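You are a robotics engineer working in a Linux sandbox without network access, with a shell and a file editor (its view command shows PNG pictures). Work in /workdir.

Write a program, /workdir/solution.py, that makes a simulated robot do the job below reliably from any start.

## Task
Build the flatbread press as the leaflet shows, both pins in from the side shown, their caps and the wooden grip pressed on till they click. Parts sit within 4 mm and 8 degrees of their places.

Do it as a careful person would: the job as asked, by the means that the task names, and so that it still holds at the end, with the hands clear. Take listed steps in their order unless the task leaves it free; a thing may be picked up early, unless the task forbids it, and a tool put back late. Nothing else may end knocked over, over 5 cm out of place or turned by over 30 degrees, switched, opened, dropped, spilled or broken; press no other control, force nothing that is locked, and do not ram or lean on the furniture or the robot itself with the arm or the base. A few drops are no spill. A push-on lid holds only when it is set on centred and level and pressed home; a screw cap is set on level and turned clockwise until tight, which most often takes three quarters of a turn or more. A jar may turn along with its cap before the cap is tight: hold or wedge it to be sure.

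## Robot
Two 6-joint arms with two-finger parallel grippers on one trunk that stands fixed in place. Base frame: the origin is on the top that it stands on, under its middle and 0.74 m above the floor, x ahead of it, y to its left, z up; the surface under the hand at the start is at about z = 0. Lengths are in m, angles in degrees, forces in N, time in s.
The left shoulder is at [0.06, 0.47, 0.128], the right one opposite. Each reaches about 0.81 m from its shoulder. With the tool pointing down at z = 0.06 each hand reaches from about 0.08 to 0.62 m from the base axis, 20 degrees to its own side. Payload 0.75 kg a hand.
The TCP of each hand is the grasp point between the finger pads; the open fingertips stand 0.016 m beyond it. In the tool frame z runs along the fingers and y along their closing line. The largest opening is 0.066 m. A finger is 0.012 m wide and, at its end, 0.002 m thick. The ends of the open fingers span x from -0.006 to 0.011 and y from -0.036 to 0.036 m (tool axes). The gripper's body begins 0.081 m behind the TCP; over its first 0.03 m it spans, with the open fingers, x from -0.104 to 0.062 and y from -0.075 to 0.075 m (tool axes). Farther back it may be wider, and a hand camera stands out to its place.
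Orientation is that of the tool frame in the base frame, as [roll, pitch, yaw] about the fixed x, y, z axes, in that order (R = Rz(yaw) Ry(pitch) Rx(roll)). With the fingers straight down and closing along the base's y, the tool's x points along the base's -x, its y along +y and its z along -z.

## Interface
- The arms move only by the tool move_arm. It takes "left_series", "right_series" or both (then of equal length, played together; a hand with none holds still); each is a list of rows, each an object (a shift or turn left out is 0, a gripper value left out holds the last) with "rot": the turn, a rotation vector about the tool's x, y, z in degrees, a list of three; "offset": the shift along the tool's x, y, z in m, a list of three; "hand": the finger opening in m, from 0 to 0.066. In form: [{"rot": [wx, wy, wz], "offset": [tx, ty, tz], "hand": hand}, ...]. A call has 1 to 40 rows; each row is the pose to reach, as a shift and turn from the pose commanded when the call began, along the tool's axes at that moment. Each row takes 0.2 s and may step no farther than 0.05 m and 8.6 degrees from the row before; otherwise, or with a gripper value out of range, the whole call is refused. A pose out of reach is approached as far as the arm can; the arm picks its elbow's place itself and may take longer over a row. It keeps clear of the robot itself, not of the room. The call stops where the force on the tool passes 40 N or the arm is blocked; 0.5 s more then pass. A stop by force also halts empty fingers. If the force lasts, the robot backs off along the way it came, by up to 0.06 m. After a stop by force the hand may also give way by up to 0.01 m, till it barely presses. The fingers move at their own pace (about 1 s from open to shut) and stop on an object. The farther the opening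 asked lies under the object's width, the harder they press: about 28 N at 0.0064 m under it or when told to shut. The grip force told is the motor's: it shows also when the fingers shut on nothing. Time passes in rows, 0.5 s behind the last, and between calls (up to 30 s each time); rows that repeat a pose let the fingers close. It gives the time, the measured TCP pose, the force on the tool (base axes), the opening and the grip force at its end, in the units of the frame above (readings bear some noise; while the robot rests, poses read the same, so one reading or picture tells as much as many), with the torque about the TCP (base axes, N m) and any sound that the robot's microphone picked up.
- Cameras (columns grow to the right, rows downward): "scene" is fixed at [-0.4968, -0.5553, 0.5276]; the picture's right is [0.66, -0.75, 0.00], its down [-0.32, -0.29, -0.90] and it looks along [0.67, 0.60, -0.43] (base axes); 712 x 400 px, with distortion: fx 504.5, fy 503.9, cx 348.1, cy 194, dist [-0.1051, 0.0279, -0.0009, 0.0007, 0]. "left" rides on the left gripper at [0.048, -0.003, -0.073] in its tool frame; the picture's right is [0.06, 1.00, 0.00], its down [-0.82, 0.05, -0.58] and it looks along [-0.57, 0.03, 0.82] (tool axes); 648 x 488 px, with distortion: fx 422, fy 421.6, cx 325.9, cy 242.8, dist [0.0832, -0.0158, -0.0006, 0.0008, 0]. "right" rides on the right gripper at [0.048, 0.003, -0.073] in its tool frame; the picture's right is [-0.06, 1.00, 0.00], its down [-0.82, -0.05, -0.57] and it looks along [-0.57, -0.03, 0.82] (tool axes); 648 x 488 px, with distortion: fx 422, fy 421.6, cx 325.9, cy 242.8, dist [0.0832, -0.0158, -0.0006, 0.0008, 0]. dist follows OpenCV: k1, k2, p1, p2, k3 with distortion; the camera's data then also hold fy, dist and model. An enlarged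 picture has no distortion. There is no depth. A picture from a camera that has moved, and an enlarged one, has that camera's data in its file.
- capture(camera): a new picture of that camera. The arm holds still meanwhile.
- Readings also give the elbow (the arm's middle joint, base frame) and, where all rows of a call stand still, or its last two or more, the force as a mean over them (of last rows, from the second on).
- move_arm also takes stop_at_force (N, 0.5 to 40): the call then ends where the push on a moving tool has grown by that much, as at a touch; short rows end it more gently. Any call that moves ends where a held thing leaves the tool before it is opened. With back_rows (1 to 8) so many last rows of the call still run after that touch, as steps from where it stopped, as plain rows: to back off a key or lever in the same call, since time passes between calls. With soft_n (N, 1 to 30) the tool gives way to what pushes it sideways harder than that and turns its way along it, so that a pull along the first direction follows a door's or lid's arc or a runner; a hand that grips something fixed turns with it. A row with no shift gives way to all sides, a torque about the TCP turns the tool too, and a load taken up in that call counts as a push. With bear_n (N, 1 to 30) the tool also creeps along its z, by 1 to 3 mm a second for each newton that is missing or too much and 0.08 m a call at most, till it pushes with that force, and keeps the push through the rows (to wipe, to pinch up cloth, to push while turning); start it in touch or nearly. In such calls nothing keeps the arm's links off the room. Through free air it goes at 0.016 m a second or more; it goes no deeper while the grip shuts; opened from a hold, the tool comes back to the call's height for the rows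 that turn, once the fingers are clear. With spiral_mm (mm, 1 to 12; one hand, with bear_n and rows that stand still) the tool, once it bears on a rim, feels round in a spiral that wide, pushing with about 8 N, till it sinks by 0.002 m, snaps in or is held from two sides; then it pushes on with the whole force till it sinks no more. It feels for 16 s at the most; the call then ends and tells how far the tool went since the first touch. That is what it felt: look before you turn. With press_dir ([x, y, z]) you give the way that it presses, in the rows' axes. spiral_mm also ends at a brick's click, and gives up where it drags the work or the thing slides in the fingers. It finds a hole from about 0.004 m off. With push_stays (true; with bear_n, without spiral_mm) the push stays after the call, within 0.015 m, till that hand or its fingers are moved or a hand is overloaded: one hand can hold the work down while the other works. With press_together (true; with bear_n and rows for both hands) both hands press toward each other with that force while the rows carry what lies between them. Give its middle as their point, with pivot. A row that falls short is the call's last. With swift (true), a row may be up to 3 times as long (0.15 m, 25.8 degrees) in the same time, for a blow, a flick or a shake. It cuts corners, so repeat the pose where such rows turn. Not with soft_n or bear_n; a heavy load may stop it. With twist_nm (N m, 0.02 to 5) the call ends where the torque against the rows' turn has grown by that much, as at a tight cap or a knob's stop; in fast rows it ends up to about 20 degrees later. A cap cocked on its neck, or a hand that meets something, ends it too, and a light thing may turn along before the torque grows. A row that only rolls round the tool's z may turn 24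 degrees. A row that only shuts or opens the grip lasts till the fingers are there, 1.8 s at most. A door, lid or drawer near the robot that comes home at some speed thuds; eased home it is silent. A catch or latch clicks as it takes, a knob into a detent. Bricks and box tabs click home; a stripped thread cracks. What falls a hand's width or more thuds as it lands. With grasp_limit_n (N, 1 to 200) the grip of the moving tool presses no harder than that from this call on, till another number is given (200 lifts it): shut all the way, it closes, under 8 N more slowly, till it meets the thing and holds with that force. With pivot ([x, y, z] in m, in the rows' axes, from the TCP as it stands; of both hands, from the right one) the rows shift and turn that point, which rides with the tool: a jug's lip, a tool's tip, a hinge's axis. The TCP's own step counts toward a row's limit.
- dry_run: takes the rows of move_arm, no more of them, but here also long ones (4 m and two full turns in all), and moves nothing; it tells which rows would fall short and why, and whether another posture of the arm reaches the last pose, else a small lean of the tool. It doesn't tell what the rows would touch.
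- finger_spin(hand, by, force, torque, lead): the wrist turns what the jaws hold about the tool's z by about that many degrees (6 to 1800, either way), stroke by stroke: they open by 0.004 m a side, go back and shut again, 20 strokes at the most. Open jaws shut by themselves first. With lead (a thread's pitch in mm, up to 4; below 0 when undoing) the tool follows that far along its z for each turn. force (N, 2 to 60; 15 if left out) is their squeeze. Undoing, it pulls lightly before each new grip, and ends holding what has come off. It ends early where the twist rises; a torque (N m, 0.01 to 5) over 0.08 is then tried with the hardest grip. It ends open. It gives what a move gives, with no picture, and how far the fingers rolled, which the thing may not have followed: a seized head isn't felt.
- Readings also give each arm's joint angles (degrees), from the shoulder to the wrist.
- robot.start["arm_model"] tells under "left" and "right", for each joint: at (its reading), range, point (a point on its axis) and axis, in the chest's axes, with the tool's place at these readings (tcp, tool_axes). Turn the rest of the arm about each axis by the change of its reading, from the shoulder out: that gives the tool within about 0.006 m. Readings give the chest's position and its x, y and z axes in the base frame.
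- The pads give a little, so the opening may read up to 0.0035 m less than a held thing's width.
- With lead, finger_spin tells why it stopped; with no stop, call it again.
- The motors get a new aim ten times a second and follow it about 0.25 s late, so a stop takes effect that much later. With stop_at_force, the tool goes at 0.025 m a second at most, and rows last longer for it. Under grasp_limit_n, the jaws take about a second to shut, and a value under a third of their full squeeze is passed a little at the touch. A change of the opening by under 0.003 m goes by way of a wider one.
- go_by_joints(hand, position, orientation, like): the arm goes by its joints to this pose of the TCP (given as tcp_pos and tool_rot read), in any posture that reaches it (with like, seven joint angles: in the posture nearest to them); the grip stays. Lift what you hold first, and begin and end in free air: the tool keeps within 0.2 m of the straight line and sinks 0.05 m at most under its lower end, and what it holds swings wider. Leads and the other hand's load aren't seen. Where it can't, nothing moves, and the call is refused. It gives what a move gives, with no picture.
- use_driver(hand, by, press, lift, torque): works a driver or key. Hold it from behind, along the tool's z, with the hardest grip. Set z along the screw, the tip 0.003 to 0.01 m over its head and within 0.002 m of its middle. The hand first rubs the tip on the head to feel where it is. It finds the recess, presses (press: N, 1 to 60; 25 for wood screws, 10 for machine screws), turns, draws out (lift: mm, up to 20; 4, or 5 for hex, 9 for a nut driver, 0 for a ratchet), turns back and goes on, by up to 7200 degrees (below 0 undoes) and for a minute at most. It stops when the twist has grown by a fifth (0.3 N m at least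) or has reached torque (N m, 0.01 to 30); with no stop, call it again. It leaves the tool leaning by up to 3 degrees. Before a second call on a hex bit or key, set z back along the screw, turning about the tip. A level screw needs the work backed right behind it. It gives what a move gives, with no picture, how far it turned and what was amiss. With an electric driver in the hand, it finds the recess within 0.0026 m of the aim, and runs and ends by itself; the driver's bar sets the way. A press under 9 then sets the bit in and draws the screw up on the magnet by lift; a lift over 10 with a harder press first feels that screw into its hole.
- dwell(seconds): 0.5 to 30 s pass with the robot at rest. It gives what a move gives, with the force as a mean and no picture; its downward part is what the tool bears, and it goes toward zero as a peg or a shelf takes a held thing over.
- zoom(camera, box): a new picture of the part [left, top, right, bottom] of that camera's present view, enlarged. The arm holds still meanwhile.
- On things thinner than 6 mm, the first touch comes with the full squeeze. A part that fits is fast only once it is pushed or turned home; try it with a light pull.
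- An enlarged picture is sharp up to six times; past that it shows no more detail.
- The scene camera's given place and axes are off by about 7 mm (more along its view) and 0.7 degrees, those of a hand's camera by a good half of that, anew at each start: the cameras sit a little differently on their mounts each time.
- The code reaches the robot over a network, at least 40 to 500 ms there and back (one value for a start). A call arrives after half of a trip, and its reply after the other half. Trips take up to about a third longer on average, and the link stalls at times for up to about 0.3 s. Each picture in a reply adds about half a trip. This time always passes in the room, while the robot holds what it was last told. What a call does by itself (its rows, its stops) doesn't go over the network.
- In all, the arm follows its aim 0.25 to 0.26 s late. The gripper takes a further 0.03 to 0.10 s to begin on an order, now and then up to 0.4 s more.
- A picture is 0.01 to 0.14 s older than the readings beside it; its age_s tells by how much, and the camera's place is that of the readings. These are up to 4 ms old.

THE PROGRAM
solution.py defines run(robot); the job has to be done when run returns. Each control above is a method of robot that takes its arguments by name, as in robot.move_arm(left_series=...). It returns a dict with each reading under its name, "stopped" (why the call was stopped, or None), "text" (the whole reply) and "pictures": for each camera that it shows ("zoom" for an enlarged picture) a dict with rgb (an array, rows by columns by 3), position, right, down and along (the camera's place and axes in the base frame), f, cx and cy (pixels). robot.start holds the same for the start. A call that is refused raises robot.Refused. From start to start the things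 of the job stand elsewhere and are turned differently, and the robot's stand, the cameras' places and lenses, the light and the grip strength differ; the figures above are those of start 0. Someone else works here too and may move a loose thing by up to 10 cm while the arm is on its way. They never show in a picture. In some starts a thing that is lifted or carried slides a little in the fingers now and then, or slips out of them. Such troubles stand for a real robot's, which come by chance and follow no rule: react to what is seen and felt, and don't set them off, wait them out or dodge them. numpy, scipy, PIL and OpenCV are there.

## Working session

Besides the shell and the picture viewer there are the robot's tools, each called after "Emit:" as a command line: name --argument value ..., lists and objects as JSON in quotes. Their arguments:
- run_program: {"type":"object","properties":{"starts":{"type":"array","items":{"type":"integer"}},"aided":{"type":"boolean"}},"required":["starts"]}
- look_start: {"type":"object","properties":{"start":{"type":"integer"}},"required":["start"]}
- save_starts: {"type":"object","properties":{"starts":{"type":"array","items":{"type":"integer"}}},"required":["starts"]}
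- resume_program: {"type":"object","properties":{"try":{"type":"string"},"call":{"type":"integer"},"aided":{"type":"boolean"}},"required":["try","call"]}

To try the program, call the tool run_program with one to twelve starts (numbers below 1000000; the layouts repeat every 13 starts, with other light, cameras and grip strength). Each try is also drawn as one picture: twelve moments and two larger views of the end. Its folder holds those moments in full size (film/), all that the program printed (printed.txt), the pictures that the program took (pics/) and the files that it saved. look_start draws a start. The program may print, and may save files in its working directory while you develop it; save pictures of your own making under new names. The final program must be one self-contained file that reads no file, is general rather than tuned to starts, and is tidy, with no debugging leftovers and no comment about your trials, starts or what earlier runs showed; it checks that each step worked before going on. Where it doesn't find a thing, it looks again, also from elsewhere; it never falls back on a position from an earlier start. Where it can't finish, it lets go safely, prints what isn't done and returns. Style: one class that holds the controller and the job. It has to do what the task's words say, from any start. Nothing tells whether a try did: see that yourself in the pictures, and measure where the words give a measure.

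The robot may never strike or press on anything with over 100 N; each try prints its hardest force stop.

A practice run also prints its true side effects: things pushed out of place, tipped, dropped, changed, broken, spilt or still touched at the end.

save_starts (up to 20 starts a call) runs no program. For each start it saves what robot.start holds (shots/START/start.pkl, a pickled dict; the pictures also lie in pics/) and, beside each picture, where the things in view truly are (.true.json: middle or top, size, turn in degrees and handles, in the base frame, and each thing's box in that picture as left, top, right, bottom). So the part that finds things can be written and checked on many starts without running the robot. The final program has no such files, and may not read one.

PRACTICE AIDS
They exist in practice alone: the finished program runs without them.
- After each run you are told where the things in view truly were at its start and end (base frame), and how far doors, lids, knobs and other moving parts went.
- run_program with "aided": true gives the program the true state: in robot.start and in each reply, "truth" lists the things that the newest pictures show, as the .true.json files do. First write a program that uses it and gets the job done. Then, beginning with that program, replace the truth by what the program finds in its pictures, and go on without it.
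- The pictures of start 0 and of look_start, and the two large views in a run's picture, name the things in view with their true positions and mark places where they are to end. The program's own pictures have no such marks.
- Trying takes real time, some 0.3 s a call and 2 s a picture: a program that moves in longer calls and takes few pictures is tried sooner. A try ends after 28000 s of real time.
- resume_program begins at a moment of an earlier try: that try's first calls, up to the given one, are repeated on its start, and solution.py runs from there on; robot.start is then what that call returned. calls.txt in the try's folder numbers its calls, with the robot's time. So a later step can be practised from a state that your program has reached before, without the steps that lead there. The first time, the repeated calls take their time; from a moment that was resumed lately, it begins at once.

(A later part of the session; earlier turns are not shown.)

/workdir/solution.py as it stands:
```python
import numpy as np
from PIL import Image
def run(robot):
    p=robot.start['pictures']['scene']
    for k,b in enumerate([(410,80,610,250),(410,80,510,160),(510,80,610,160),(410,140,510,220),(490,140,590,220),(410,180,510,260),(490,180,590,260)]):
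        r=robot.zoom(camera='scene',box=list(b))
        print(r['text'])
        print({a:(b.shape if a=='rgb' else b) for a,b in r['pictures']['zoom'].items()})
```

Emit:
run_program --starts '[3]' --aided true

```text
start 3: the program ran to its end; ended at 4 s after 7 calls; force stops 0; side effects: none; picture: runs/003_start3/film.png
truly, at the start (base frame, m): press base middle [0.191, -0.023, 0.033], turned -96.0 degrees; press plate middle [0.26, 0.329, 0.013], turned -103.0 degrees; press lever middle [0.124, -0.165, 0.008], turned -100.0 degrees; hinge pin middle [0.058, -0.276, 0.016], turned 0.0 degrees; hinge pin middle [0.122, -0.276, 0.016], turned 0.0 degrees; wooden grip middle [0.341, -0.208, 0.012], turned -97.0 degrees; pin cap middle [0.03, 0.128, 0.01], turned -42.0 degrees; pin cap middle [0.147, 0.188, 0.01], turned -20.0 degrees
truly, at the end (base frame, m): press base middle [0.191, -0.023, 0.033], turned -96.0 degrees; press plate middle [0.26, 0.329, 0.013], turned -103.0 degrees; press lever middle [0.124, -0.165, 0.008], turned -100.0 degrees; hinge pin middle [0.058, -0.276, 0.016], turned 0.0 degrees; hinge pin middle [0.122, -0.276, 0.016], turned 0.0 degrees; wooden grip middle [0.341, -0.208, 0.012], turned -97.0 degrees; pin cap middle [0.03, 0.128, 0.01], turned -42.0 degrees; pin cap middle [0.147, 0.188, 0.01], turned -20.0 degrees
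2.26 times; it has an f, cx and cy of its own
{'position': array([-0.4386, -0.6987,  0.4454]), 'right': array([ 0.813 , -0.5822,  0.    ]), 'down': array([-0.1982, -0.2768, -0.9403]), 'along': array([ 0.5474,  0.7645, -0.3404]), 'f': 1142.6, 'cx': -20.4, 'cy': 266.5, 'age_s': 0.013, 'rgb': (398, 712, 3)}
4.87 times; it has an f, cx and cy of its own
{'position': array([-0.4386, -0.6987,  0.4454]), 'right': array([ 0.813 , -0.5822,  0.    ]), 'down': array([-0.1982, -0.2768, -0.9403]), 'along': array([ 0.5474,  0.7645, -0.3404]), 'f': 2455.6, 'cx': -194.9, 'cy': 563.7, 'age_s': 0.022, 'rgb': (398, 712, 3)}
4.77 times; it has an f, cx and cy of its own
{'position': array([-0.4386, -0.6987,  0.4454]), 'right': array([ 0.813 , -0.5822,  0.    ]), 'down': array([-0.1982, -0.2768, -0.9403]), 'along': array([ 0.5474,  0.7645, -0.3404]), 'f': 2405.5, 'cx': -678.5, 'cy': 561.2, 'age_s': 0.044, 'rgb': (398, 712, 3)}
4.91 times; it has an f, cx and cy of its own
{'position': array([-0.4386, -0.6987,  0.4454]), 'right': array([ 0.813 , -0.5822,  0.    ]), 'down': array([-0.1982, -0.2768, -0.9403]), 'along': array([ 0.5474,  0.7645, -0.3404]), 'f': 2477.3, 'cx': -198.2, 'cy': 268.3, 'age_s': 0.02, 'rgb': (398, 712, 3)}
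4.85 times; it has an f, cx and cy of its own
{'position': array([-0.4386, -0.6987,  0.4454]), 'right': array([ 0.813 , -0.5822,  0.    ]), 'down': array([-0.1982, -0.2768, -0.9403]), 'along': array([ 0.5474,  0.7645, -0.3404]), 'f': 2444.9, 'cx': -590.8, 'cy': 267.8, 'age_s': 0.022, 'rgb': (398, 712, 3)}
4.91 times; it has an f, cx and cy of its own
{'position': array([-0.4386, -0.6987,  0.4454]), 'right': array([ 0.813 , -0.5822,  0.    ]), 'down': array([-0.1982, -0.2768, -0.9403]), 'along': array([ 0.5474,  0.7645, -0.3404]), 'f': 2474.6, 'cx': -198.0, 'cy': 69.3, 'age_s': 0.037, 'rgb': (398, 712, 3)}
4.84 times; it has an f, cx and cy of its own
{'position': array([-0.4386, -0.6987,  0.4454]), 'right': array([ 0.813 , -0.5822,  0.    ]), 'down': array([-0.1982, -0.2768, -0.9403]), 'along': array([ 0.5474,  0.7645, -0.3404]), 'f': 2442.2, 'cx': -590.4, 'cy': 68.9, 'age_s': 0.032, 'rgb': (398, 712, 3)}
```

```bash
cd /workdir; ls -R runs/003_start3; cat runs/003_start3/calls.txt; cat runs/003_start3/pics/001_zoom.true.json; python3 -c "
from PIL import Image
import glob
fs=sorted(glob.glob('runs/003_start3/pics/*zoom*.png'))
W=Image.new('RGB',(712*2,400*3))
for i,f in enumerate(fs[1:]):
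    W.paste(Image.open(f),((i%2)*712,(i//2)*400))
W.save('/tmp/m.png')"
```

```text
runs/003_start3:
calls.txt
film
film.png
pics
printed.txt
solution.py

runs/003_start3/film:
00_0s.png
01_0s.png
02_0s.png
03_0s.png
04_0s.png
05_0s.png
06_4s.png
07_4s.png
08_4s.png
09_4s.png
10_4s.png
11_4s.png

runs/003_start3/pics:
000_left.json
000_left.png
000_right.json
000_right.png
000_scene.json
000_scene.png
001_zoom.json
001_zoom.png
002_zoom.json
002_zoom.png
003_zoom.json
003_zoom.png
004_zoom.json
004_zoom.png
005_zoom.json
005_zoom.png
006_zoom.json
006_zoom.png
007_zoom.json
007_zoom.png
1 0.2 s zoom
2 0.9 s zoom
3 1.5 s zoom
4 2.2 s zoom
5 2.8 s zoom
6 3.4 s zoom
7 4.0 s zoomcat: runs/003_start3/pics/001_zoom.true.json: No such file or directory
```

View /tmp/m.png

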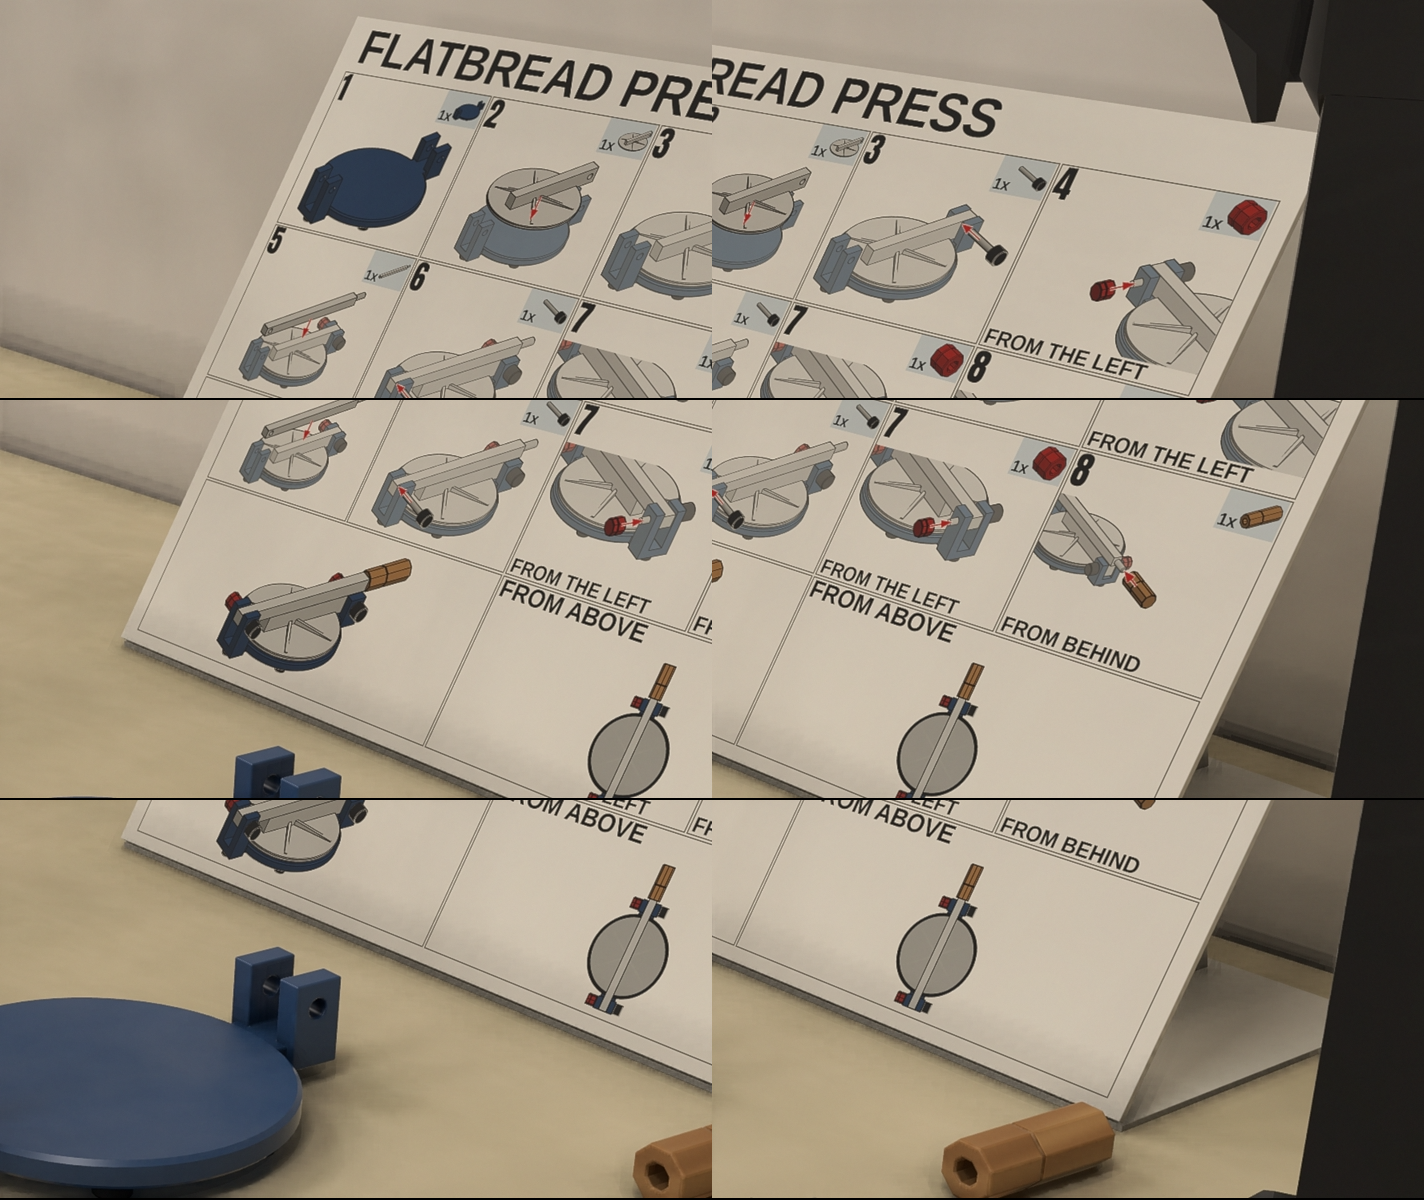

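View /workdir/runs/003_start3/film.png

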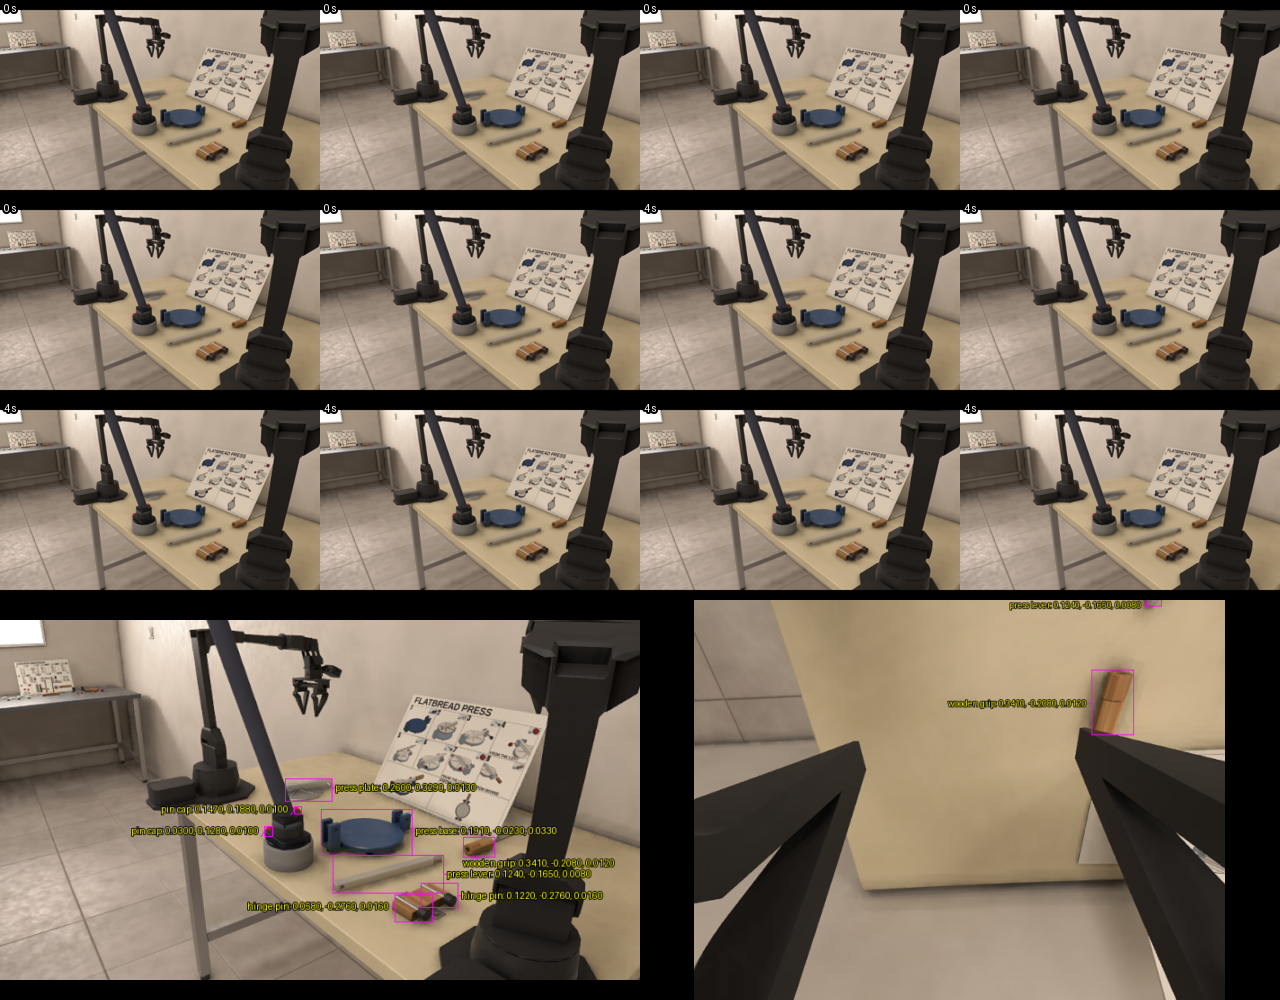

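```bash
mkdir -p /workdir/dev; cd /workdir; cat > dev/basic.py <<'EOF'
import numpy as np, pickle, os, time
from scipy.spatial.transform import Rotation as Rot
def T_of(p,R):
    T=np.eye(4); T[:3,:3]=R; T[:3,3]=p; return T
def tool(yaw,tilt=0,roll=0):
    # camera looks toward heading yaw; tilt leans the fingers forward
    return Rot.from_euler('z',yaw,degrees=True).as_matrix()@Rot.from_euler('x',roll,degrees=True).as_matrix()@Rot.from_euler('y',-tilt,degrees=True).as_matrix()@np.diag([-1.,1,-1])
class B:
    def __init__(s,robot):
        s.r=robot; s.last=robot.start; s.log=[]
    def keep(s,r,name=''):
        if 'left_tcp_pos' in r: s.last=r
        s.log.append((name,r)); return r
    def pose(s,h):
        return T_of(s.last[h+'_tcp_pos'],Rot.from_euler('xyz',s.last[h+'_tool_rot'],degrees=True).as_matrix())
    def go(s,h,p,R,hand=None,step=0.03,**kw):
        T=s.pose(h); d=T[:3,:3].T@(np.array(p)-T[:3,3]); w=Rot.from_matrix(T[:3,:3].T@R).as_rotvec(degrees=True)
        n=int(max(1,np.ceil(np.linalg.norm(d)/step),np.ceil(np.linalg.norm(w)/8)))
        rows=[dict(rot=list(map(float,w*k/n)),offset=list(map(float,d*k/n))) for k in range(1,n+1)]
        if hand is not None:
            for r in rows: r['hand']=hand
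        r=s.keep(s.r.move_arm(**{h+'_series':rows},**kw),'move')
        T=s.pose(h)
        print(h,'goal',np.round(p,3),'err mm',np.round((T[:3,3]-p)*1000,1),'deg',np.round(Rot.from_matrix(T[:3,:3]@R.T).as_rotvec(degrees=True),1),'F',r[h+'_contact_force'],r['stopped'],list(r['pictures']),r['t'])
        return r
    def save(s):
        pickle.dump(s.log,open('log.pkl','wb'))
EOF
cat dev/basic.py > solution.py; cat >> solution.py <<'EOF'
def run(robot):
    print(os.getcwd(),os.listdir('.'),os.path.exists('/workdir/dev'), os.cpu_count())
    b=B(robot)
    print(robot.start['truth'])
    def look(h,target,yaw,tilt,dist,zoom=None):
        R=tool(yaw,tilt); al=R@np.array([-0.57,0,0.82]); cam=np.array(target)-al*dist
        p=cam-R@np.array([0.048,0,-0.073])
        t0=time.time()
        r=b.go(h,p,R)
        t1=time.time()
        r=b.keep(robot.capture(camera=h),'cap')
        print('times',t1-t0,time.time()-t1)
        if zoom: b.keep(robot.zoom(camera=h,box=zoom),'zoom')
        return r
    Z=[162,60,486,304]
    r=look('right',[0.09,-0.276,0.016],90,0,0.2,Z)
    print(r['text']); print(b.log[0][1]['text']); print(r.keys())
    look('right',[0.09,-0.276,0.016],20,0,0.2,Z)
    look('right',[0.124,-0.165,0.016],80,0,0.3,Z)
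    look('right',[0.341,-0.208,0.016],20,0,0.2,Z)
    look('right',[0.191,-0.023,0.03],80,10,0.33,Z)
    look('right',[0.28,-0.033,0.04],84,30,0.2,Z)
    look('right',[0.12,-0.2,0.04],84,0,0.3)
    look('left',[0.26,0.329,0.013],-13,0,0.3,Z)
    look('left',[0.26,0.329,0.013],-100,25,0.3,Z)
    look('left',[0.147,0.188,0.01],-110,10,0.17,Z)
    look('left',[0.10,-0.01,0.04],-96,30,0.2,Z)
    b.save()
EOF
```

```text
(no output)
```

Emit:
run_program --starts '[3]' --aided true

```text
start 3: the program ran to its end; ended at 43 s after 32 calls; force stops 0; side effects: none; picture: runs/004_start3/film.png
truly, at the start (base frame, m): press base middle [0.191, -0.023, 0.033], turned -96.0 degrees; press plate middle [0.26, 0.329, 0.013], turned -103.0 degrees; press lever middle [0.124, -0.165, 0.008], turned -100.0 degrees; hinge pin middle [0.058, -0.276, 0.016], turned 0.0 degrees; hinge pin middle [0.122, -0.276, 0.016], turned 0.0 degrees; wooden grip middle [0.341, -0.208, 0.012], turned -97.0 degrees; pin cap middle [0.03, 0.128, 0.01], turned -42.0 degrees; pin cap middle [0.147, 0.188, 0.01], turned -20.0 degrees
truly, at the end (base frame, m): press base middle [0.191, -0.023, 0.033], turned -96.0 degrees; press plate middle [0.26, 0.329, 0.013], turned -103.0 degrees; press lever middle [0.124, -0.165, 0.008], turned -100.0 degrees; hinge pin middle [0.058, -0.276, 0.016], turned 0.0 degrees; hinge pin middle [0.122, -0.276, 0.016], turned 0.0 degrees; wooden grip middle [0.341, -0.208, 0.012], turned -97.0 degrees; pin cap middle [0.03, 0.128, 0.01], turned -42.0 degrees; pin cap middle [0.147, 0.188, 0.01], turned -20.0 degrees; leaflet middle [0.512, 0.0, 0.133], turned -93.0 degrees
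 [ 0.09  -0.342  0.107] err mm [3.1 0.3 2.1] deg [ 0.1 -0.4 -0.8] F [0.1, -0.2, 4.2] None [] 3.1
times 1.9905619621276855 1.2940733432769775
taken
t: 3.1
left_tcp_pos: [0.3945, 0.4705, 0.2023]
left_tool_rot: [-179.9, -1.1, 179.8]
left_contact_force: [0.3, -0.8, 0.0]
left_moment: [0.08, 0.02, 0.04]
left_grip_width: 0.0659
left_grip_force: 0.0
left_joint angles: [-0.1, -3.8, 0.0, 99.4, 0.1, 85.5, -0.4]
left_elbow: [0.1, 0.4699, 0.4287]
right_tcp_pos: [0.0931, -0.3417, 0.1091]
right_tool_rot: [-179.6, 0.1, -90.8]
right_contact_force: [0.1, -0.2, 4.2]
right_moment: [-0.06, 0.02, -0.14]
right_grip_width: 0.0661
right_grip_force: 0.1
right_joint angles: [76.1, -42.0, 0.0, 147.9, -0.4, 74.0, -13.1]
right_elbow: [0.0233, -0.6241, 0.3923]
right joints allow a turn about the tool's z of: [180.0, -160.0]
chest position: [-0.0, 0.0001, 0.128]
chest axes: [[1.0, 0.0, 0.0], [0.0, 1.0, 0.0], [0.0, 0.0, 1.0]]
dict_keys(['stopped', 'text', 'taken', 'truth', 'pictures'])
right goal [ 0.028 -0.299  0.107] err mm [ 0.1 -5.  -4.9] deg [-0.7 -0.6  0.9] F [1.6, -4.5, -2.0] None [] 7.0
times 1.7341575622558594 1.7222459316253662
right goal [ 0.103 -0.286  0.189] err mm [-2.4 -0.1 -0.9] deg [-0.1  0.4 -0.3] F [-1.7, -3.0, -4.4] None [] 11.0
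times 1.7639262676239014 1.2708461284637451
right goal [ 0.279 -0.231  0.107] err mm [-2.5  1.5  1. ] deg [0.3 0.5 0.7] F [-4.9, -5.7, -1.4] None [] 14.9
times 1.9288556575775146 1.18084716796875
right goal [ 0.161 -0.193  0.2  ] err mm [ 3.8  0.7 -5.5] deg [-1.  -0.2 -1.3] F [0.9, 0.3, -4.6] None [] 18.6
times 1.5458166599273682 1.7396421432495117
right goal [ 0.269 -0.135  0.086] err mm [-3.1  6.  10.3] deg [ 0.9 -0.   0.9] F [0.5, 1.8, 3.9] None [] 21.9
times 1.3574182987213135 1.5731003284454346
right goal [ 0.107 -0.322  0.213] err mm [ 1.8 -1.1 -8.2] deg [-0.3  0.   0.3] F [1.9, -0.8, -3.8] None [] 26.1
times 1.6922190189361572 1.6036264896392822
left goal [0.14  0.357 0.186] err mm [ 2.2  0.3 -0.2] deg [ 0.2 -0.6 -0.1] F [4.8, -3.0, 3.2] None [] 29.6
times 2.190977096557617 1.3592984676361084
left goal [0.292 0.511 0.118] err mm [-5.  -3.7 -2.3] deg [-0.3  0.7  0.3] F [-4.3, -3.8, -1.3] None [] 34.2
times 2.448817491531372 2.427448034286499
left goal [0.167 0.244 0.067] err mm [ 1.6 10.5 -4.2] deg [ 1.  -0.4 -0. ] F [-2.5, 5.7, -0.4] None [] 38.3
times 2.2409822940826416 1.4152421951293945
left goal [0.111 0.092 0.086] err mm [ 3.3  2.1 -1. ] deg [ 0.6 -0.8 -0.7] F [-0.5, 7.5, 0.4] None [] 41.6
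times 1.7083113193511963 1.567997932434082
```

```bash
cd /workdir; ls runs/004_start3 runs/004_start3/pics | grep -v json | tr '\n' ' '; head -c 2500 runs/004_start3/printed.txt; cat > dev/mont.py <<'EOF'
import sys
from PIL import Image, ImageDraw
def mont(fs,out,cols=2,w=648):
    ims=[Image.open(f).convert('RGB') for f in fs]
    ims=[i.resize((w,int(i.height*w/i.width)),Image.LANCZOS) if i.width!=w else i for i in ims]
    h=max(i.height for i in ims); rows=(len(ims)+cols-1)//cols
    W=Image.new('RGB',(w*cols,h*rows))
    for k,(f,i) in enumerate(zip(fs,ims)):
        ImageDraw.Draw(i).text((4,4),f.split('/')[-1],fill=(255,0,255))
        W.paste(i,((k%cols)*w,(k//cols)*h))
    W.save(out)
if __name__=='__main__':
    mont(sys.argv[3:],'/tmp/m.png',int(sys.argv[1]),int(sys.argv[2]))
EOF
python3 dev/mont.py 2 648 $(ls runs/004_start3/pics/*zoom.png | head -6)
```

```text
runs/004_start3: calls.txt film film.png log.pkl pics printed.txt solution.py  runs/004_start3/pics: 000_left.png 000_right.png 000_scene.png 002_right.png 003_zoom.png 006_right.png 007_zoom.png 009_right.png 010_zoom.png 013_right.png 014_zoom.png 017_right.png 018_zoom.png 020_right.png 021_zoom.png 024_right.png 026_left.png 027_zoom.png 030_left.png 031_zoom.png 033_left.png 034_zoom.png 037_left.png 038_zoom.png /workdir/runs/004_start3 ['.link', 'solution.py', 'printed.txt', 'pics'] True 2
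[{'name': 'press base', 'centre': [0.191, -0.023, 0.033], 'size': [0.16, 0.217, 0.066], 'yaw': -96.0, 'tilt': 0, 'foot_top_z': [0.0, 0.066]}, {'name': 'press plate', 'centre': [0.26, 0.329, 0.013], 'size': [0.152, 0.182, 0.026], 'yaw': -103.0, 'tilt': 0, 'foot_top_z': [0.0, 0.026]}, {'name': 'press lever', 'centre': [0.124, -0.165, 0.008], 'size': [0.016, 0.016, 0.246], 'yaw': -100.0, 'tilt': 90, 'foot_top_z': [0.0, 0.016]}, {'name': 'hinge pin', 'centre': [0.058, -0.276, 0.016], 'size': [0.02, 0.02, 0.07], 'yaw': 0.0, 'tilt': 90, 'foot_top_z': [0.004, 0.028]}, {'name': 'hinge pin', 'centre': [0.122, -0.276, 0.016], 'size': [0.02, 0.02, 0.07], 'yaw': 0.0, 'tilt': 90, 'foot_top_z': [0.004, 0.028]}, {'name': 'wooden grip', 'centre': [0.341, -0.208, 0.012], 'size': [0.026, 0.026, 0.068], 'yaw': -97.0, 'tilt': 90, 'foot_top_z': [-0.005, 0.029]}, {'name': 'pin cap', 'centre': [0.03, 0.128, 0.01], 'size': [0.021, 0.021, 0.018], 'yaw': -42.0, 'tilt': 90, 'foot_top_z': [-0.004, 0.023]}, {'name': 'pin cap', 'centre': [0.147, 0.188, 0.01], 'size': [0.021, 0.021, 0.018], 'yaw': -20.0, 'tilt': 90, 'foot_top_z': [-0.004, 0.023]}]
right goal [ 0.09  -0.342  0.107] err mm [3.1 0.3 2.1] deg [ 0.1 -0.4 -0.8] F [0.1, -0.2, 4.2] None [] 3.1
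times 1.9905619621276855 1.2940733432769775
taken
t: 3.1
left_tcp_pos: [0.3945, 0.4705, 0.2023]
left_tool_rot: [-179.9, -1.1, 179.8]
left_contact_force: [0.3, -0.8, 0.0]
left_moment: [0.08, 0.02, 0.04]
left_grip_width: 0.0659
left_grip_force: 0.0
left_joint angles: [-0.1, -3.8, 0.0, 99.4, 0.1, 85.5, -0.4]
left_elbow: [0.1, 0.4699, 0.4287]
right_tcp_pos: [0.0931, -0.3417, 0.1091]
right_tool_rot: [-179.6, 0.1, -90.8]
right_contact_force: [0.1, -0.2, 4.2]
right_moment: [-0.06, 0.02, -0.14]
right_grip_width: 0.0661
right_grip_force: 0.1
right_joint angles: [76.1, -42.0, 0.0, 147.9, -0.4, 74.0, -13.1]
right_elbow: [0.0233, -0.6241, 0.3923]
right joints allow a turn about the tool's z of: [180.0, -160.0]
chest position: [-0.0, 0.0001, 0.128]
chest axes: [[1.0, 0.0, 0.0], [0.0, 1.0, 0.0], [0.0, 0.0, 1.0]]
dict_keys(['stopped', 'text', 'taken', 'truth', 'pictures'])
right goal [ 0.028 -0.299  0.107] err mm [ 0.1 -5.  -4.9] deg [-0.7 -0.6  0.9] F [1.6, -4.5, -2.0] None [] 7.0
times 1.7341575622558594 1.7222459316253662
right goal [ 0.103 -0.286  0.189] err mm [-2.4 -0.1 -0.9] deg [-0.1  0.4 -0.3] F [-1.7, -3.0, -4.4] None [] 11.0
times 1.7639262676239014 1.270846128463
```

View /tmp/m.png

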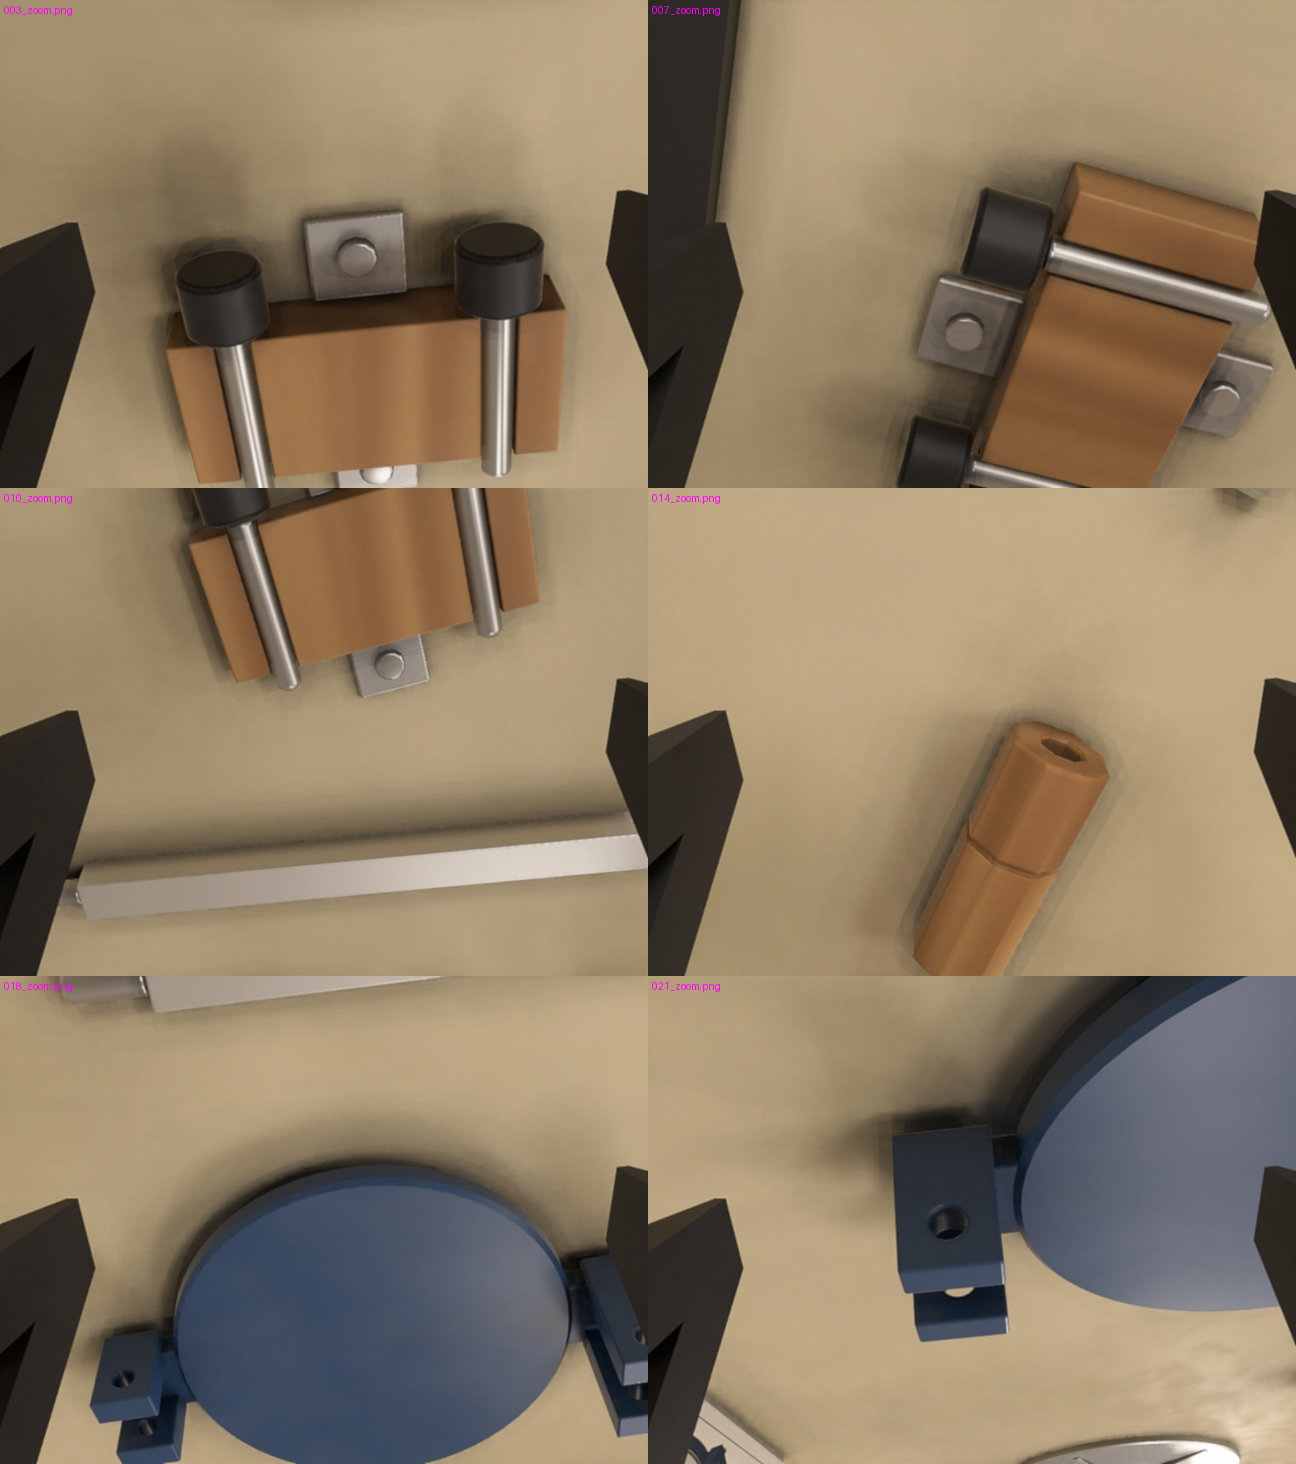

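```bash
cd /workdir; P=runs/004_start3/pics; python3 dev/mont.py 2 648 $P/026_left.png $P/027_zoom.png $P/031_zoom.png $P/034_zoom.png $P/038_zoom.png $P/024_right.png; cat runs/004_start3/calls.txt | tr '\n' ';'; python3 -c "
import pickle
L=pickle.load(open('runs/004_start3/log.pkl','rb'))
print(L[0][1].keys()); print(L[1][1]['truth']); print({a:(b.shape if a=='rgb' else b) for a,b in L[2][1]['pictures']['zoom'].items()}); print(L[2][1]['text'])"
```

```text
1 3.1 s move_arm;2 3.5 s capture;3 4.2 s zoom;4 7.0 s move_arm;5 7.5 s capture;6 8.2 s zoom;7 11.0 s move_arm;8 11.4 s capture;9 12.1 s zoom;10 14.9 s move_arm;11 15.3 s capture;12 15.9 s zoom;13 18.6 s move_arm;14 19.0 s capture;15 19.6 s zoom;16 21.9 s move_arm;17 22.4 s capture;18 23.0 s zoom;19 26.1 s move_arm;20 26.5 s capture;21 29.6 s move_arm;22 30.0 s capture;23 30.6 s zoom;24 34.2 s move_arm;25 34.5 s capture;26 35.2 s zoom;27 38.3 s move_arm;28 38.7 s capture;29 39.3 s zoom;30 41.6 s move_arm;31 42.0 s capture;32 42.5 s zoom;dict_keys(['stopped', 'text', 't', 'left_tcp_pos', 'left_tool_rot', 'left_contact_force', 'left_moment', 'left_grip_width', 'left_grip_force', 'left_joint angles', 'left_elbow', 'right_tcp_pos', 'right_tool_rot', 'right_contact_force', 'right_moment', 'right_grip_width', 'right_grip_force', 'right_joint angles', 'right_elbow', "right joints allow a turn about the tool's z of", 'chest position', 'chest axes', 'truth', 'pictures'])
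[{'name': 'press base', 'centre': [0.191, -0.023, 0.033], 'size': [0.16, 0.217, 0.066], 'yaw': -96.0, 'tilt': 0, 'foot_top_z': [0.0, 0.066]}, {'name': 'press plate', 'centre': [0.26, 0.329, 0.013], 'size': [0.152, 0.182, 0.026], 'yaw': -103.0, 'tilt': 0, 'foot_top_z': [0.0, 0.026]}, {'name': 'press lever', 'centre': [0.124, -0.165, 0.008], 'size': [0.016, 0.016, 0.246], 'yaw': -100.0, 'tilt': 90, 'foot_top_z': [0.0, 0.016]}, {'name': 'hinge pin', 'centre': [0.058, -0.276, 0.016], 'size': [0.02, 0.02, 0.07], 'yaw': 0.0, 'tilt': 90, 'foot_top_z': [0.004, 0.028]}, {'name': 'hinge pin', 'centre': [0.122, -0.276, 0.016], 'size': [0.02, 0.02, 0.07], 'yaw': 0.0, 'tilt': 90, 'foot_top_z': [0.004, 0.028]}, {'name': 'wooden grip', 'centre': [0.341, -0.208, 0.012], 'size': [0.026, 0.026, 0.068], 'yaw': -97.0, 'tilt': 90, 'foot_top_z': [-0.005, 0.029]}, {'name': 'pin cap', 'centre': [0.03, 0.128, 0.01], 'size': [0.021, 0.021, 0.018], 'yaw': -42.0, 'tilt': 90, 'foot_top_z': [-0.004, 0.023]}, {'name': 'pin cap', 'centre': [0.147, 0.188, 0.01], 'size': [0.021, 0.021, 0.018], 'yaw': -20.0, 'tilt': 90, 'foot_top_z': [-0.004, 0.023]}]
{'position': array([ 0.0899, -0.3903,  0.1809]), 'right': array([-0.9973,  0.0728, -0.0092]), 'down': array([0.0542, 0.8157, 0.576 ]), 'along': array([ 0.0495,  0.5739, -0.8175]), 'f': 852.5, 'cx': 327.9, 'cy': 363.9, 'age_s': 0.031, 'rgb': (488, 648, 3)}
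2.02 times; it has an f, cx and cy of its own
```

View /tmp/m.png

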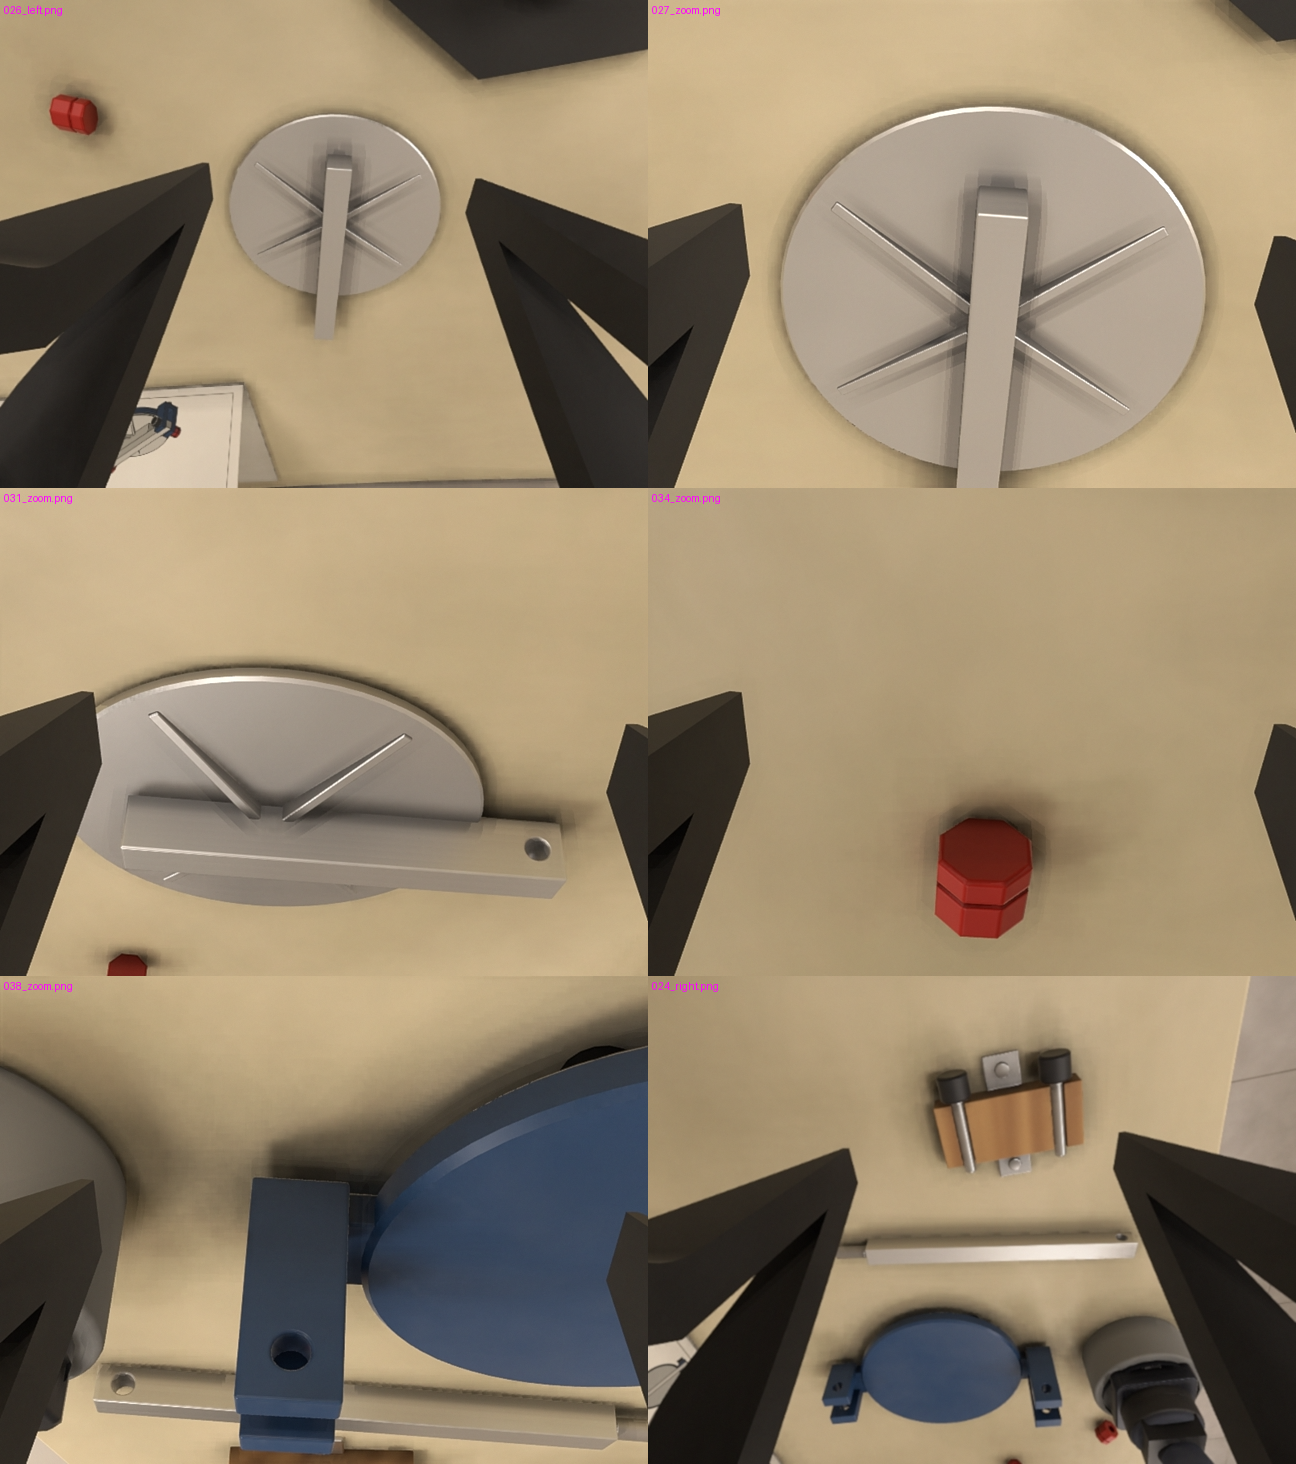

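```bash
cd /workdir; cat > solution.py <<'EOF'
import sys; sys.path.insert(0,'/workdir/dev')
from basic import *
def run(robot):
    b=B(robot)
    def look(h,target,yaw,tilt,dist,zooms=(),roll=0):
        R=tool(yaw,tilt,roll); al=R@np.array([-0.57,0,0.82]); cam=np.array(target)-al*dist
        p=cam-R@np.array([0.048,0,-0.073])
        r=b.go(h,p,R)
        r=b.keep(robot.capture(camera=h),'cap')
        for z in zooms:
            w=648/z/2; hh=488/z/2
            b.keep(robot.zoom(camera=h,box=[326-w,243-hh,326+w,243+hh]),'zoom')
        return r
    def scene(h,dz=0.08,z=4):
        p=robot.start['pictures']['scene']; T=b.pose(h); q=T[:3,3]-T[:3,2]*dz-p['position']
        u=p['cx']+p['f']*q@p['right']/(q@p['along']); v=p['cy']+p['f']*q@p['down']/(q@p['along'])
        b.keep(robot.zoom(camera='scene',box=[u-356/z,max(0,v-200/z),u+356/z,v+200/z]),'scene')
    b.go('right',[0.2,-0.25,0.15],tool(90,0))
    for o in (0.066,0.045,0.025,0.012,0.0):
        b.keep(robot.move_arm(right_series=[dict(hand=o)],left_series=[dict(hand=o)]),'move')
        b.keep(robot.capture(camera='right'),'fing'); b.keep(robot.capture(camera='left'),'fing')
    b.keep(robot.move_arm(right_series=[dict(hand=0.066)],left_series=[dict(hand=0.066)]),'move')
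    b.go('right',[0.2,-0.22,0.12],tool(144,0)); scene('right',0.09,2.5)
    b.go('right',[0.2,-0.22,0.12],tool(54,0)); scene('right',0.09,2.5)
    look('right',[0.122,-0.276,0.016],0,0,0.17,[2.5])
    look('right',[0.122,-0.276,0.016],-50,10,0.17,[2.5])
    look('right',[0.23,-0.183,0.008],80,0,0.17,[3])
    look('right',[0.23,-0.183,0.008],150,10,0.17,[3])
    look('right',[0.341,-0.208,0.012],83,10,0.17,[2.5])
    look('right',[0.341,-0.208,0.012],10,20,0.18,[2.5])
    look('right',[0.286,-0.033,0.04],130,15,0.18,[2.5])
    look('right',[0.286,-0.033,0.04],84,30,0.2,[5])
    look('right',[0.191,-0.023,0.03],84,30,0.3,[1.6])
    look('right',[0.191,-0.023,0.03],120,0,0.3,[1.6])
    look('right',[0.03,-0.148,0.008],80,20,0.2,[4])
    b.go('right',[0.2,-0.3,0.2],tool(90,0))
    b.go('left',[0.3,0.35,0.2],tool(-60,0))
    look('left',[0.147,0.188,0.01],-20,10,0.15,[4])
    look('left',[0.147,0.188,0.01],50,15,0.15,[4])
    look('left',[0.26,0.329,0.013],30,15,0.25,[1.5])
    look('left',[0.33,0.31,0.013],-140,20,0.2,[2.5])
    look('left',[0.191,-0.023,0.03],-96,30,0.3,[1.6])
    look('left',[0.095,-0.013,0.04],-130,20,0.22,[2.5])
    b.save()
EOF
```

```text
(no output)
```

Emit:
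run_program --starts '[3]'

```text
start 3: the program ran to its end; ended at 100 s after 74 calls; force stops 0; side effects: none; picture: runs/005_start3/film.png
truly, at the start (base frame, m): press base middle [0.191, -0.023, 0.033], turned -96.0 degrees; press plate middle [0.26, 0.329, 0.013], turned -103.0 degrees; press lever middle [0.124, -0.165, 0.008], turned -100.0 degrees; hinge pin middle [0.058, -0.276, 0.016], turned 0.0 degrees; hinge pin middle [0.122, -0.276, 0.016], turned 0.0 degrees; wooden grip middle [0.341, -0.208, 0.012], turned -97.0 degrees; pin cap middle [0.03, 0.128, 0.01], turned -42.0 degrees; pin cap middle [0.147, 0.188, 0.01], turned -20.0 degrees
truly, at the end (base frame, m): press base middle [0.264, -0.084, 0.033], turned -93.0 degrees; press plate middle [0.26, 0.329, 0.013], turned -103.0 degrees; press lever middle [0.124, -0.165, 0.008], turned -100.0 degrees; hinge pin middle [0.058, -0.276, 0.016], turned 0.0 degrees; hinge pin middle [0.122, -0.276, 0.016], turned 0.0 degrees; wooden grip middle [0.341, -0.208, 0.012], turned -97.0 degrees; pin cap middle [0.03, 0.128, 0.01], turned -42.0 degrees; pin cap middle [0.147, 0.188, 0.01], turned -20.0 degrees; leaflet middle [0.512, 0.0, 0.133], turned -93.0 degrees
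right goal [ 0.2  -0.25  0.15] err mm [ 3.  -0.8  2.7] deg [ 0.1 -0.5 -0.9] F [0.7, -0.3, 4.2] None [] 3.1
right goal [ 0.2  -0.22  0.12] err mm [-1.  -2.6 -0.3] deg [-0.2  0.  -0.4] F [-2.6, -3.3, -0.5] None [] 21.5
right goal [ 0.2  -0.22  0.12] err mm [-0.5  0.7 -1.2] deg [-0.2  0.2  0.9] F [-2.3, -6.5, -2.5] None [] 25.5
right goal [ 0.073 -0.276  0.082] err mm [3.3 4.6 1.8] deg [ 0.3 -0.5  0. ] F [0.5, 5.7, 1.6] None [] 28.4
right goal [ 0.084 -0.23   0.073] err mm [-0.1 -4.7 -2.4] deg [ 0.   0.1 -0.2] F [1.4, -5.9, -1.0] None [] 31.9
right goal [ 0.222 -0.231  0.074] err mm [-4.6  1.2 -0.7] deg [-0.3  0.2 -0.1] F [-4.6, -6.1, -2.1] None [] 37.5
right goal [ 0.282 -0.213  0.065] err mm [-1.3  0.6  0.5] deg [ 0.3  0.2 -0.1] F [-7.0, -4.5, 0.3] None [] 41.4
right goal [ 0.334 -0.267  0.069] err mm [ 1.7  3.5 -1.9] deg [0.2 0.6 1. ] F [4.0, 2.4, -3.2] None [] 45.5
right goal [ 0.265 -0.221  0.063] err mm [ 2.3 -2.   2.6] deg [-0.1 -0.5 -0.7] F [-1.0, -5.1, 0.8] None [] 49.6
right goal [ 0.332 -0.088  0.098] err mm [-1.4 -1.  -2.7] deg [-0.4  0.2 -0.4] F [-7.2, -8.0, -1.5] None [] 55.0
right goal [ 0.275 -0.135  0.086] err mm [ 3.4  1.4 -2.6] deg [-0.4 -0.2  0.9] F [6.0, 5.8, -1.0] None [] 58.4
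right goal [ 0.171 -0.215  0.118] err mm [0.7 2.2 2.2] deg [ 1.  -0.1 -0.5] F [5.2, 4.0, -0.3] None [] 61.4
right goal [ 0.252 -0.13   0.203] err mm [-2.8 -4.3 -1.5] deg [-0.2  0.2 -0.9] F [-3.7, -6.9, -3.0] None [] 64.8
right goal [ 0.014 -0.24   0.071] err mm [4.7 0.6 0.6] deg [-0.3 -0.8  0.8] F [-0.8, 4.9, 0.6] None [] 68.9
right goal [ 0.2 -0.3  0.2] err mm [-4.9 -2.5 -5.6] deg [ 0.5  0.8 -0.1] F [-2.8, -2.4, -4.0] None [] 72.6
left goal [0.3  0.35 0.2 ] err mm [ 1.9  0.5 -0.3] deg [0.6 0.4 0.5] F [6.2, -3.2, 2.7] None [] 75.2
left goal [0.104 0.204 0.053] err mm [ 1.2  7.1 -2. ] deg [ 0.9 -1.  -0.7] F [0.5, 6.2, 0.0] None [] 78.1
left goal [0.115 0.15  0.049] err mm [-3.4 -1.3  0.4] deg [-0.4  0.  -1. ] F [-0.9, 9.0, -0.3] None [] 82.0
left goal [0.151 0.266 0.116] err mm [-1.6 -5.3 -1.3] deg [-0.5  0.2  1.2] F [0.2, -6.7, 0.2] None [] 85.2
left goal [0.401 0.37  0.076] err mm [-3.  -0.4 -0.2] deg [-0.2  0.6  0.1] F [-8.5, 0.6, -0.7] None [] 91.7
left goal [0.211 0.169 0.118] err mm [ 3.5  3.5 -3. ] deg [ 0.6 -0.5 -0.5] F [6.2, -5.0, -1.1] None [] 96.0
left goal [0.165 0.071 0.114] err mm [ 0.2  3.8 -0.5] deg [ 0.1 -0.1  1. ] F [-3.5, 7.4, -1.1] None [] 99.1
```

```bash
cd /workdir; P=runs/005_start3/pics; ls $P/*zoom.png | xargs -n1 basename | tr '\n' ' '; python3 dev/mont.py 2 712 $(ls $P/*zoom.png | head -2); cp /tmp/m.png /tmp/m1.png;  python3 dev/mont.py 3 480 $(ls $P/*zoom.png | tail -n +3 | head -12)
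```

```text
023_zoom.png 025_zoom.png 029_zoom.png 032_zoom.png 036_zoom.png 039_zoom.png 043_zoom.png 046_zoom.png 050_zoom.png 054_zoom.png 058_zoom.png 061_zoom.png 065_zoom.png 071_zoom.png 075_zoom.png 078_zoom.png 082_zoom.png 085_zoom.png 089_zoom.png 
```

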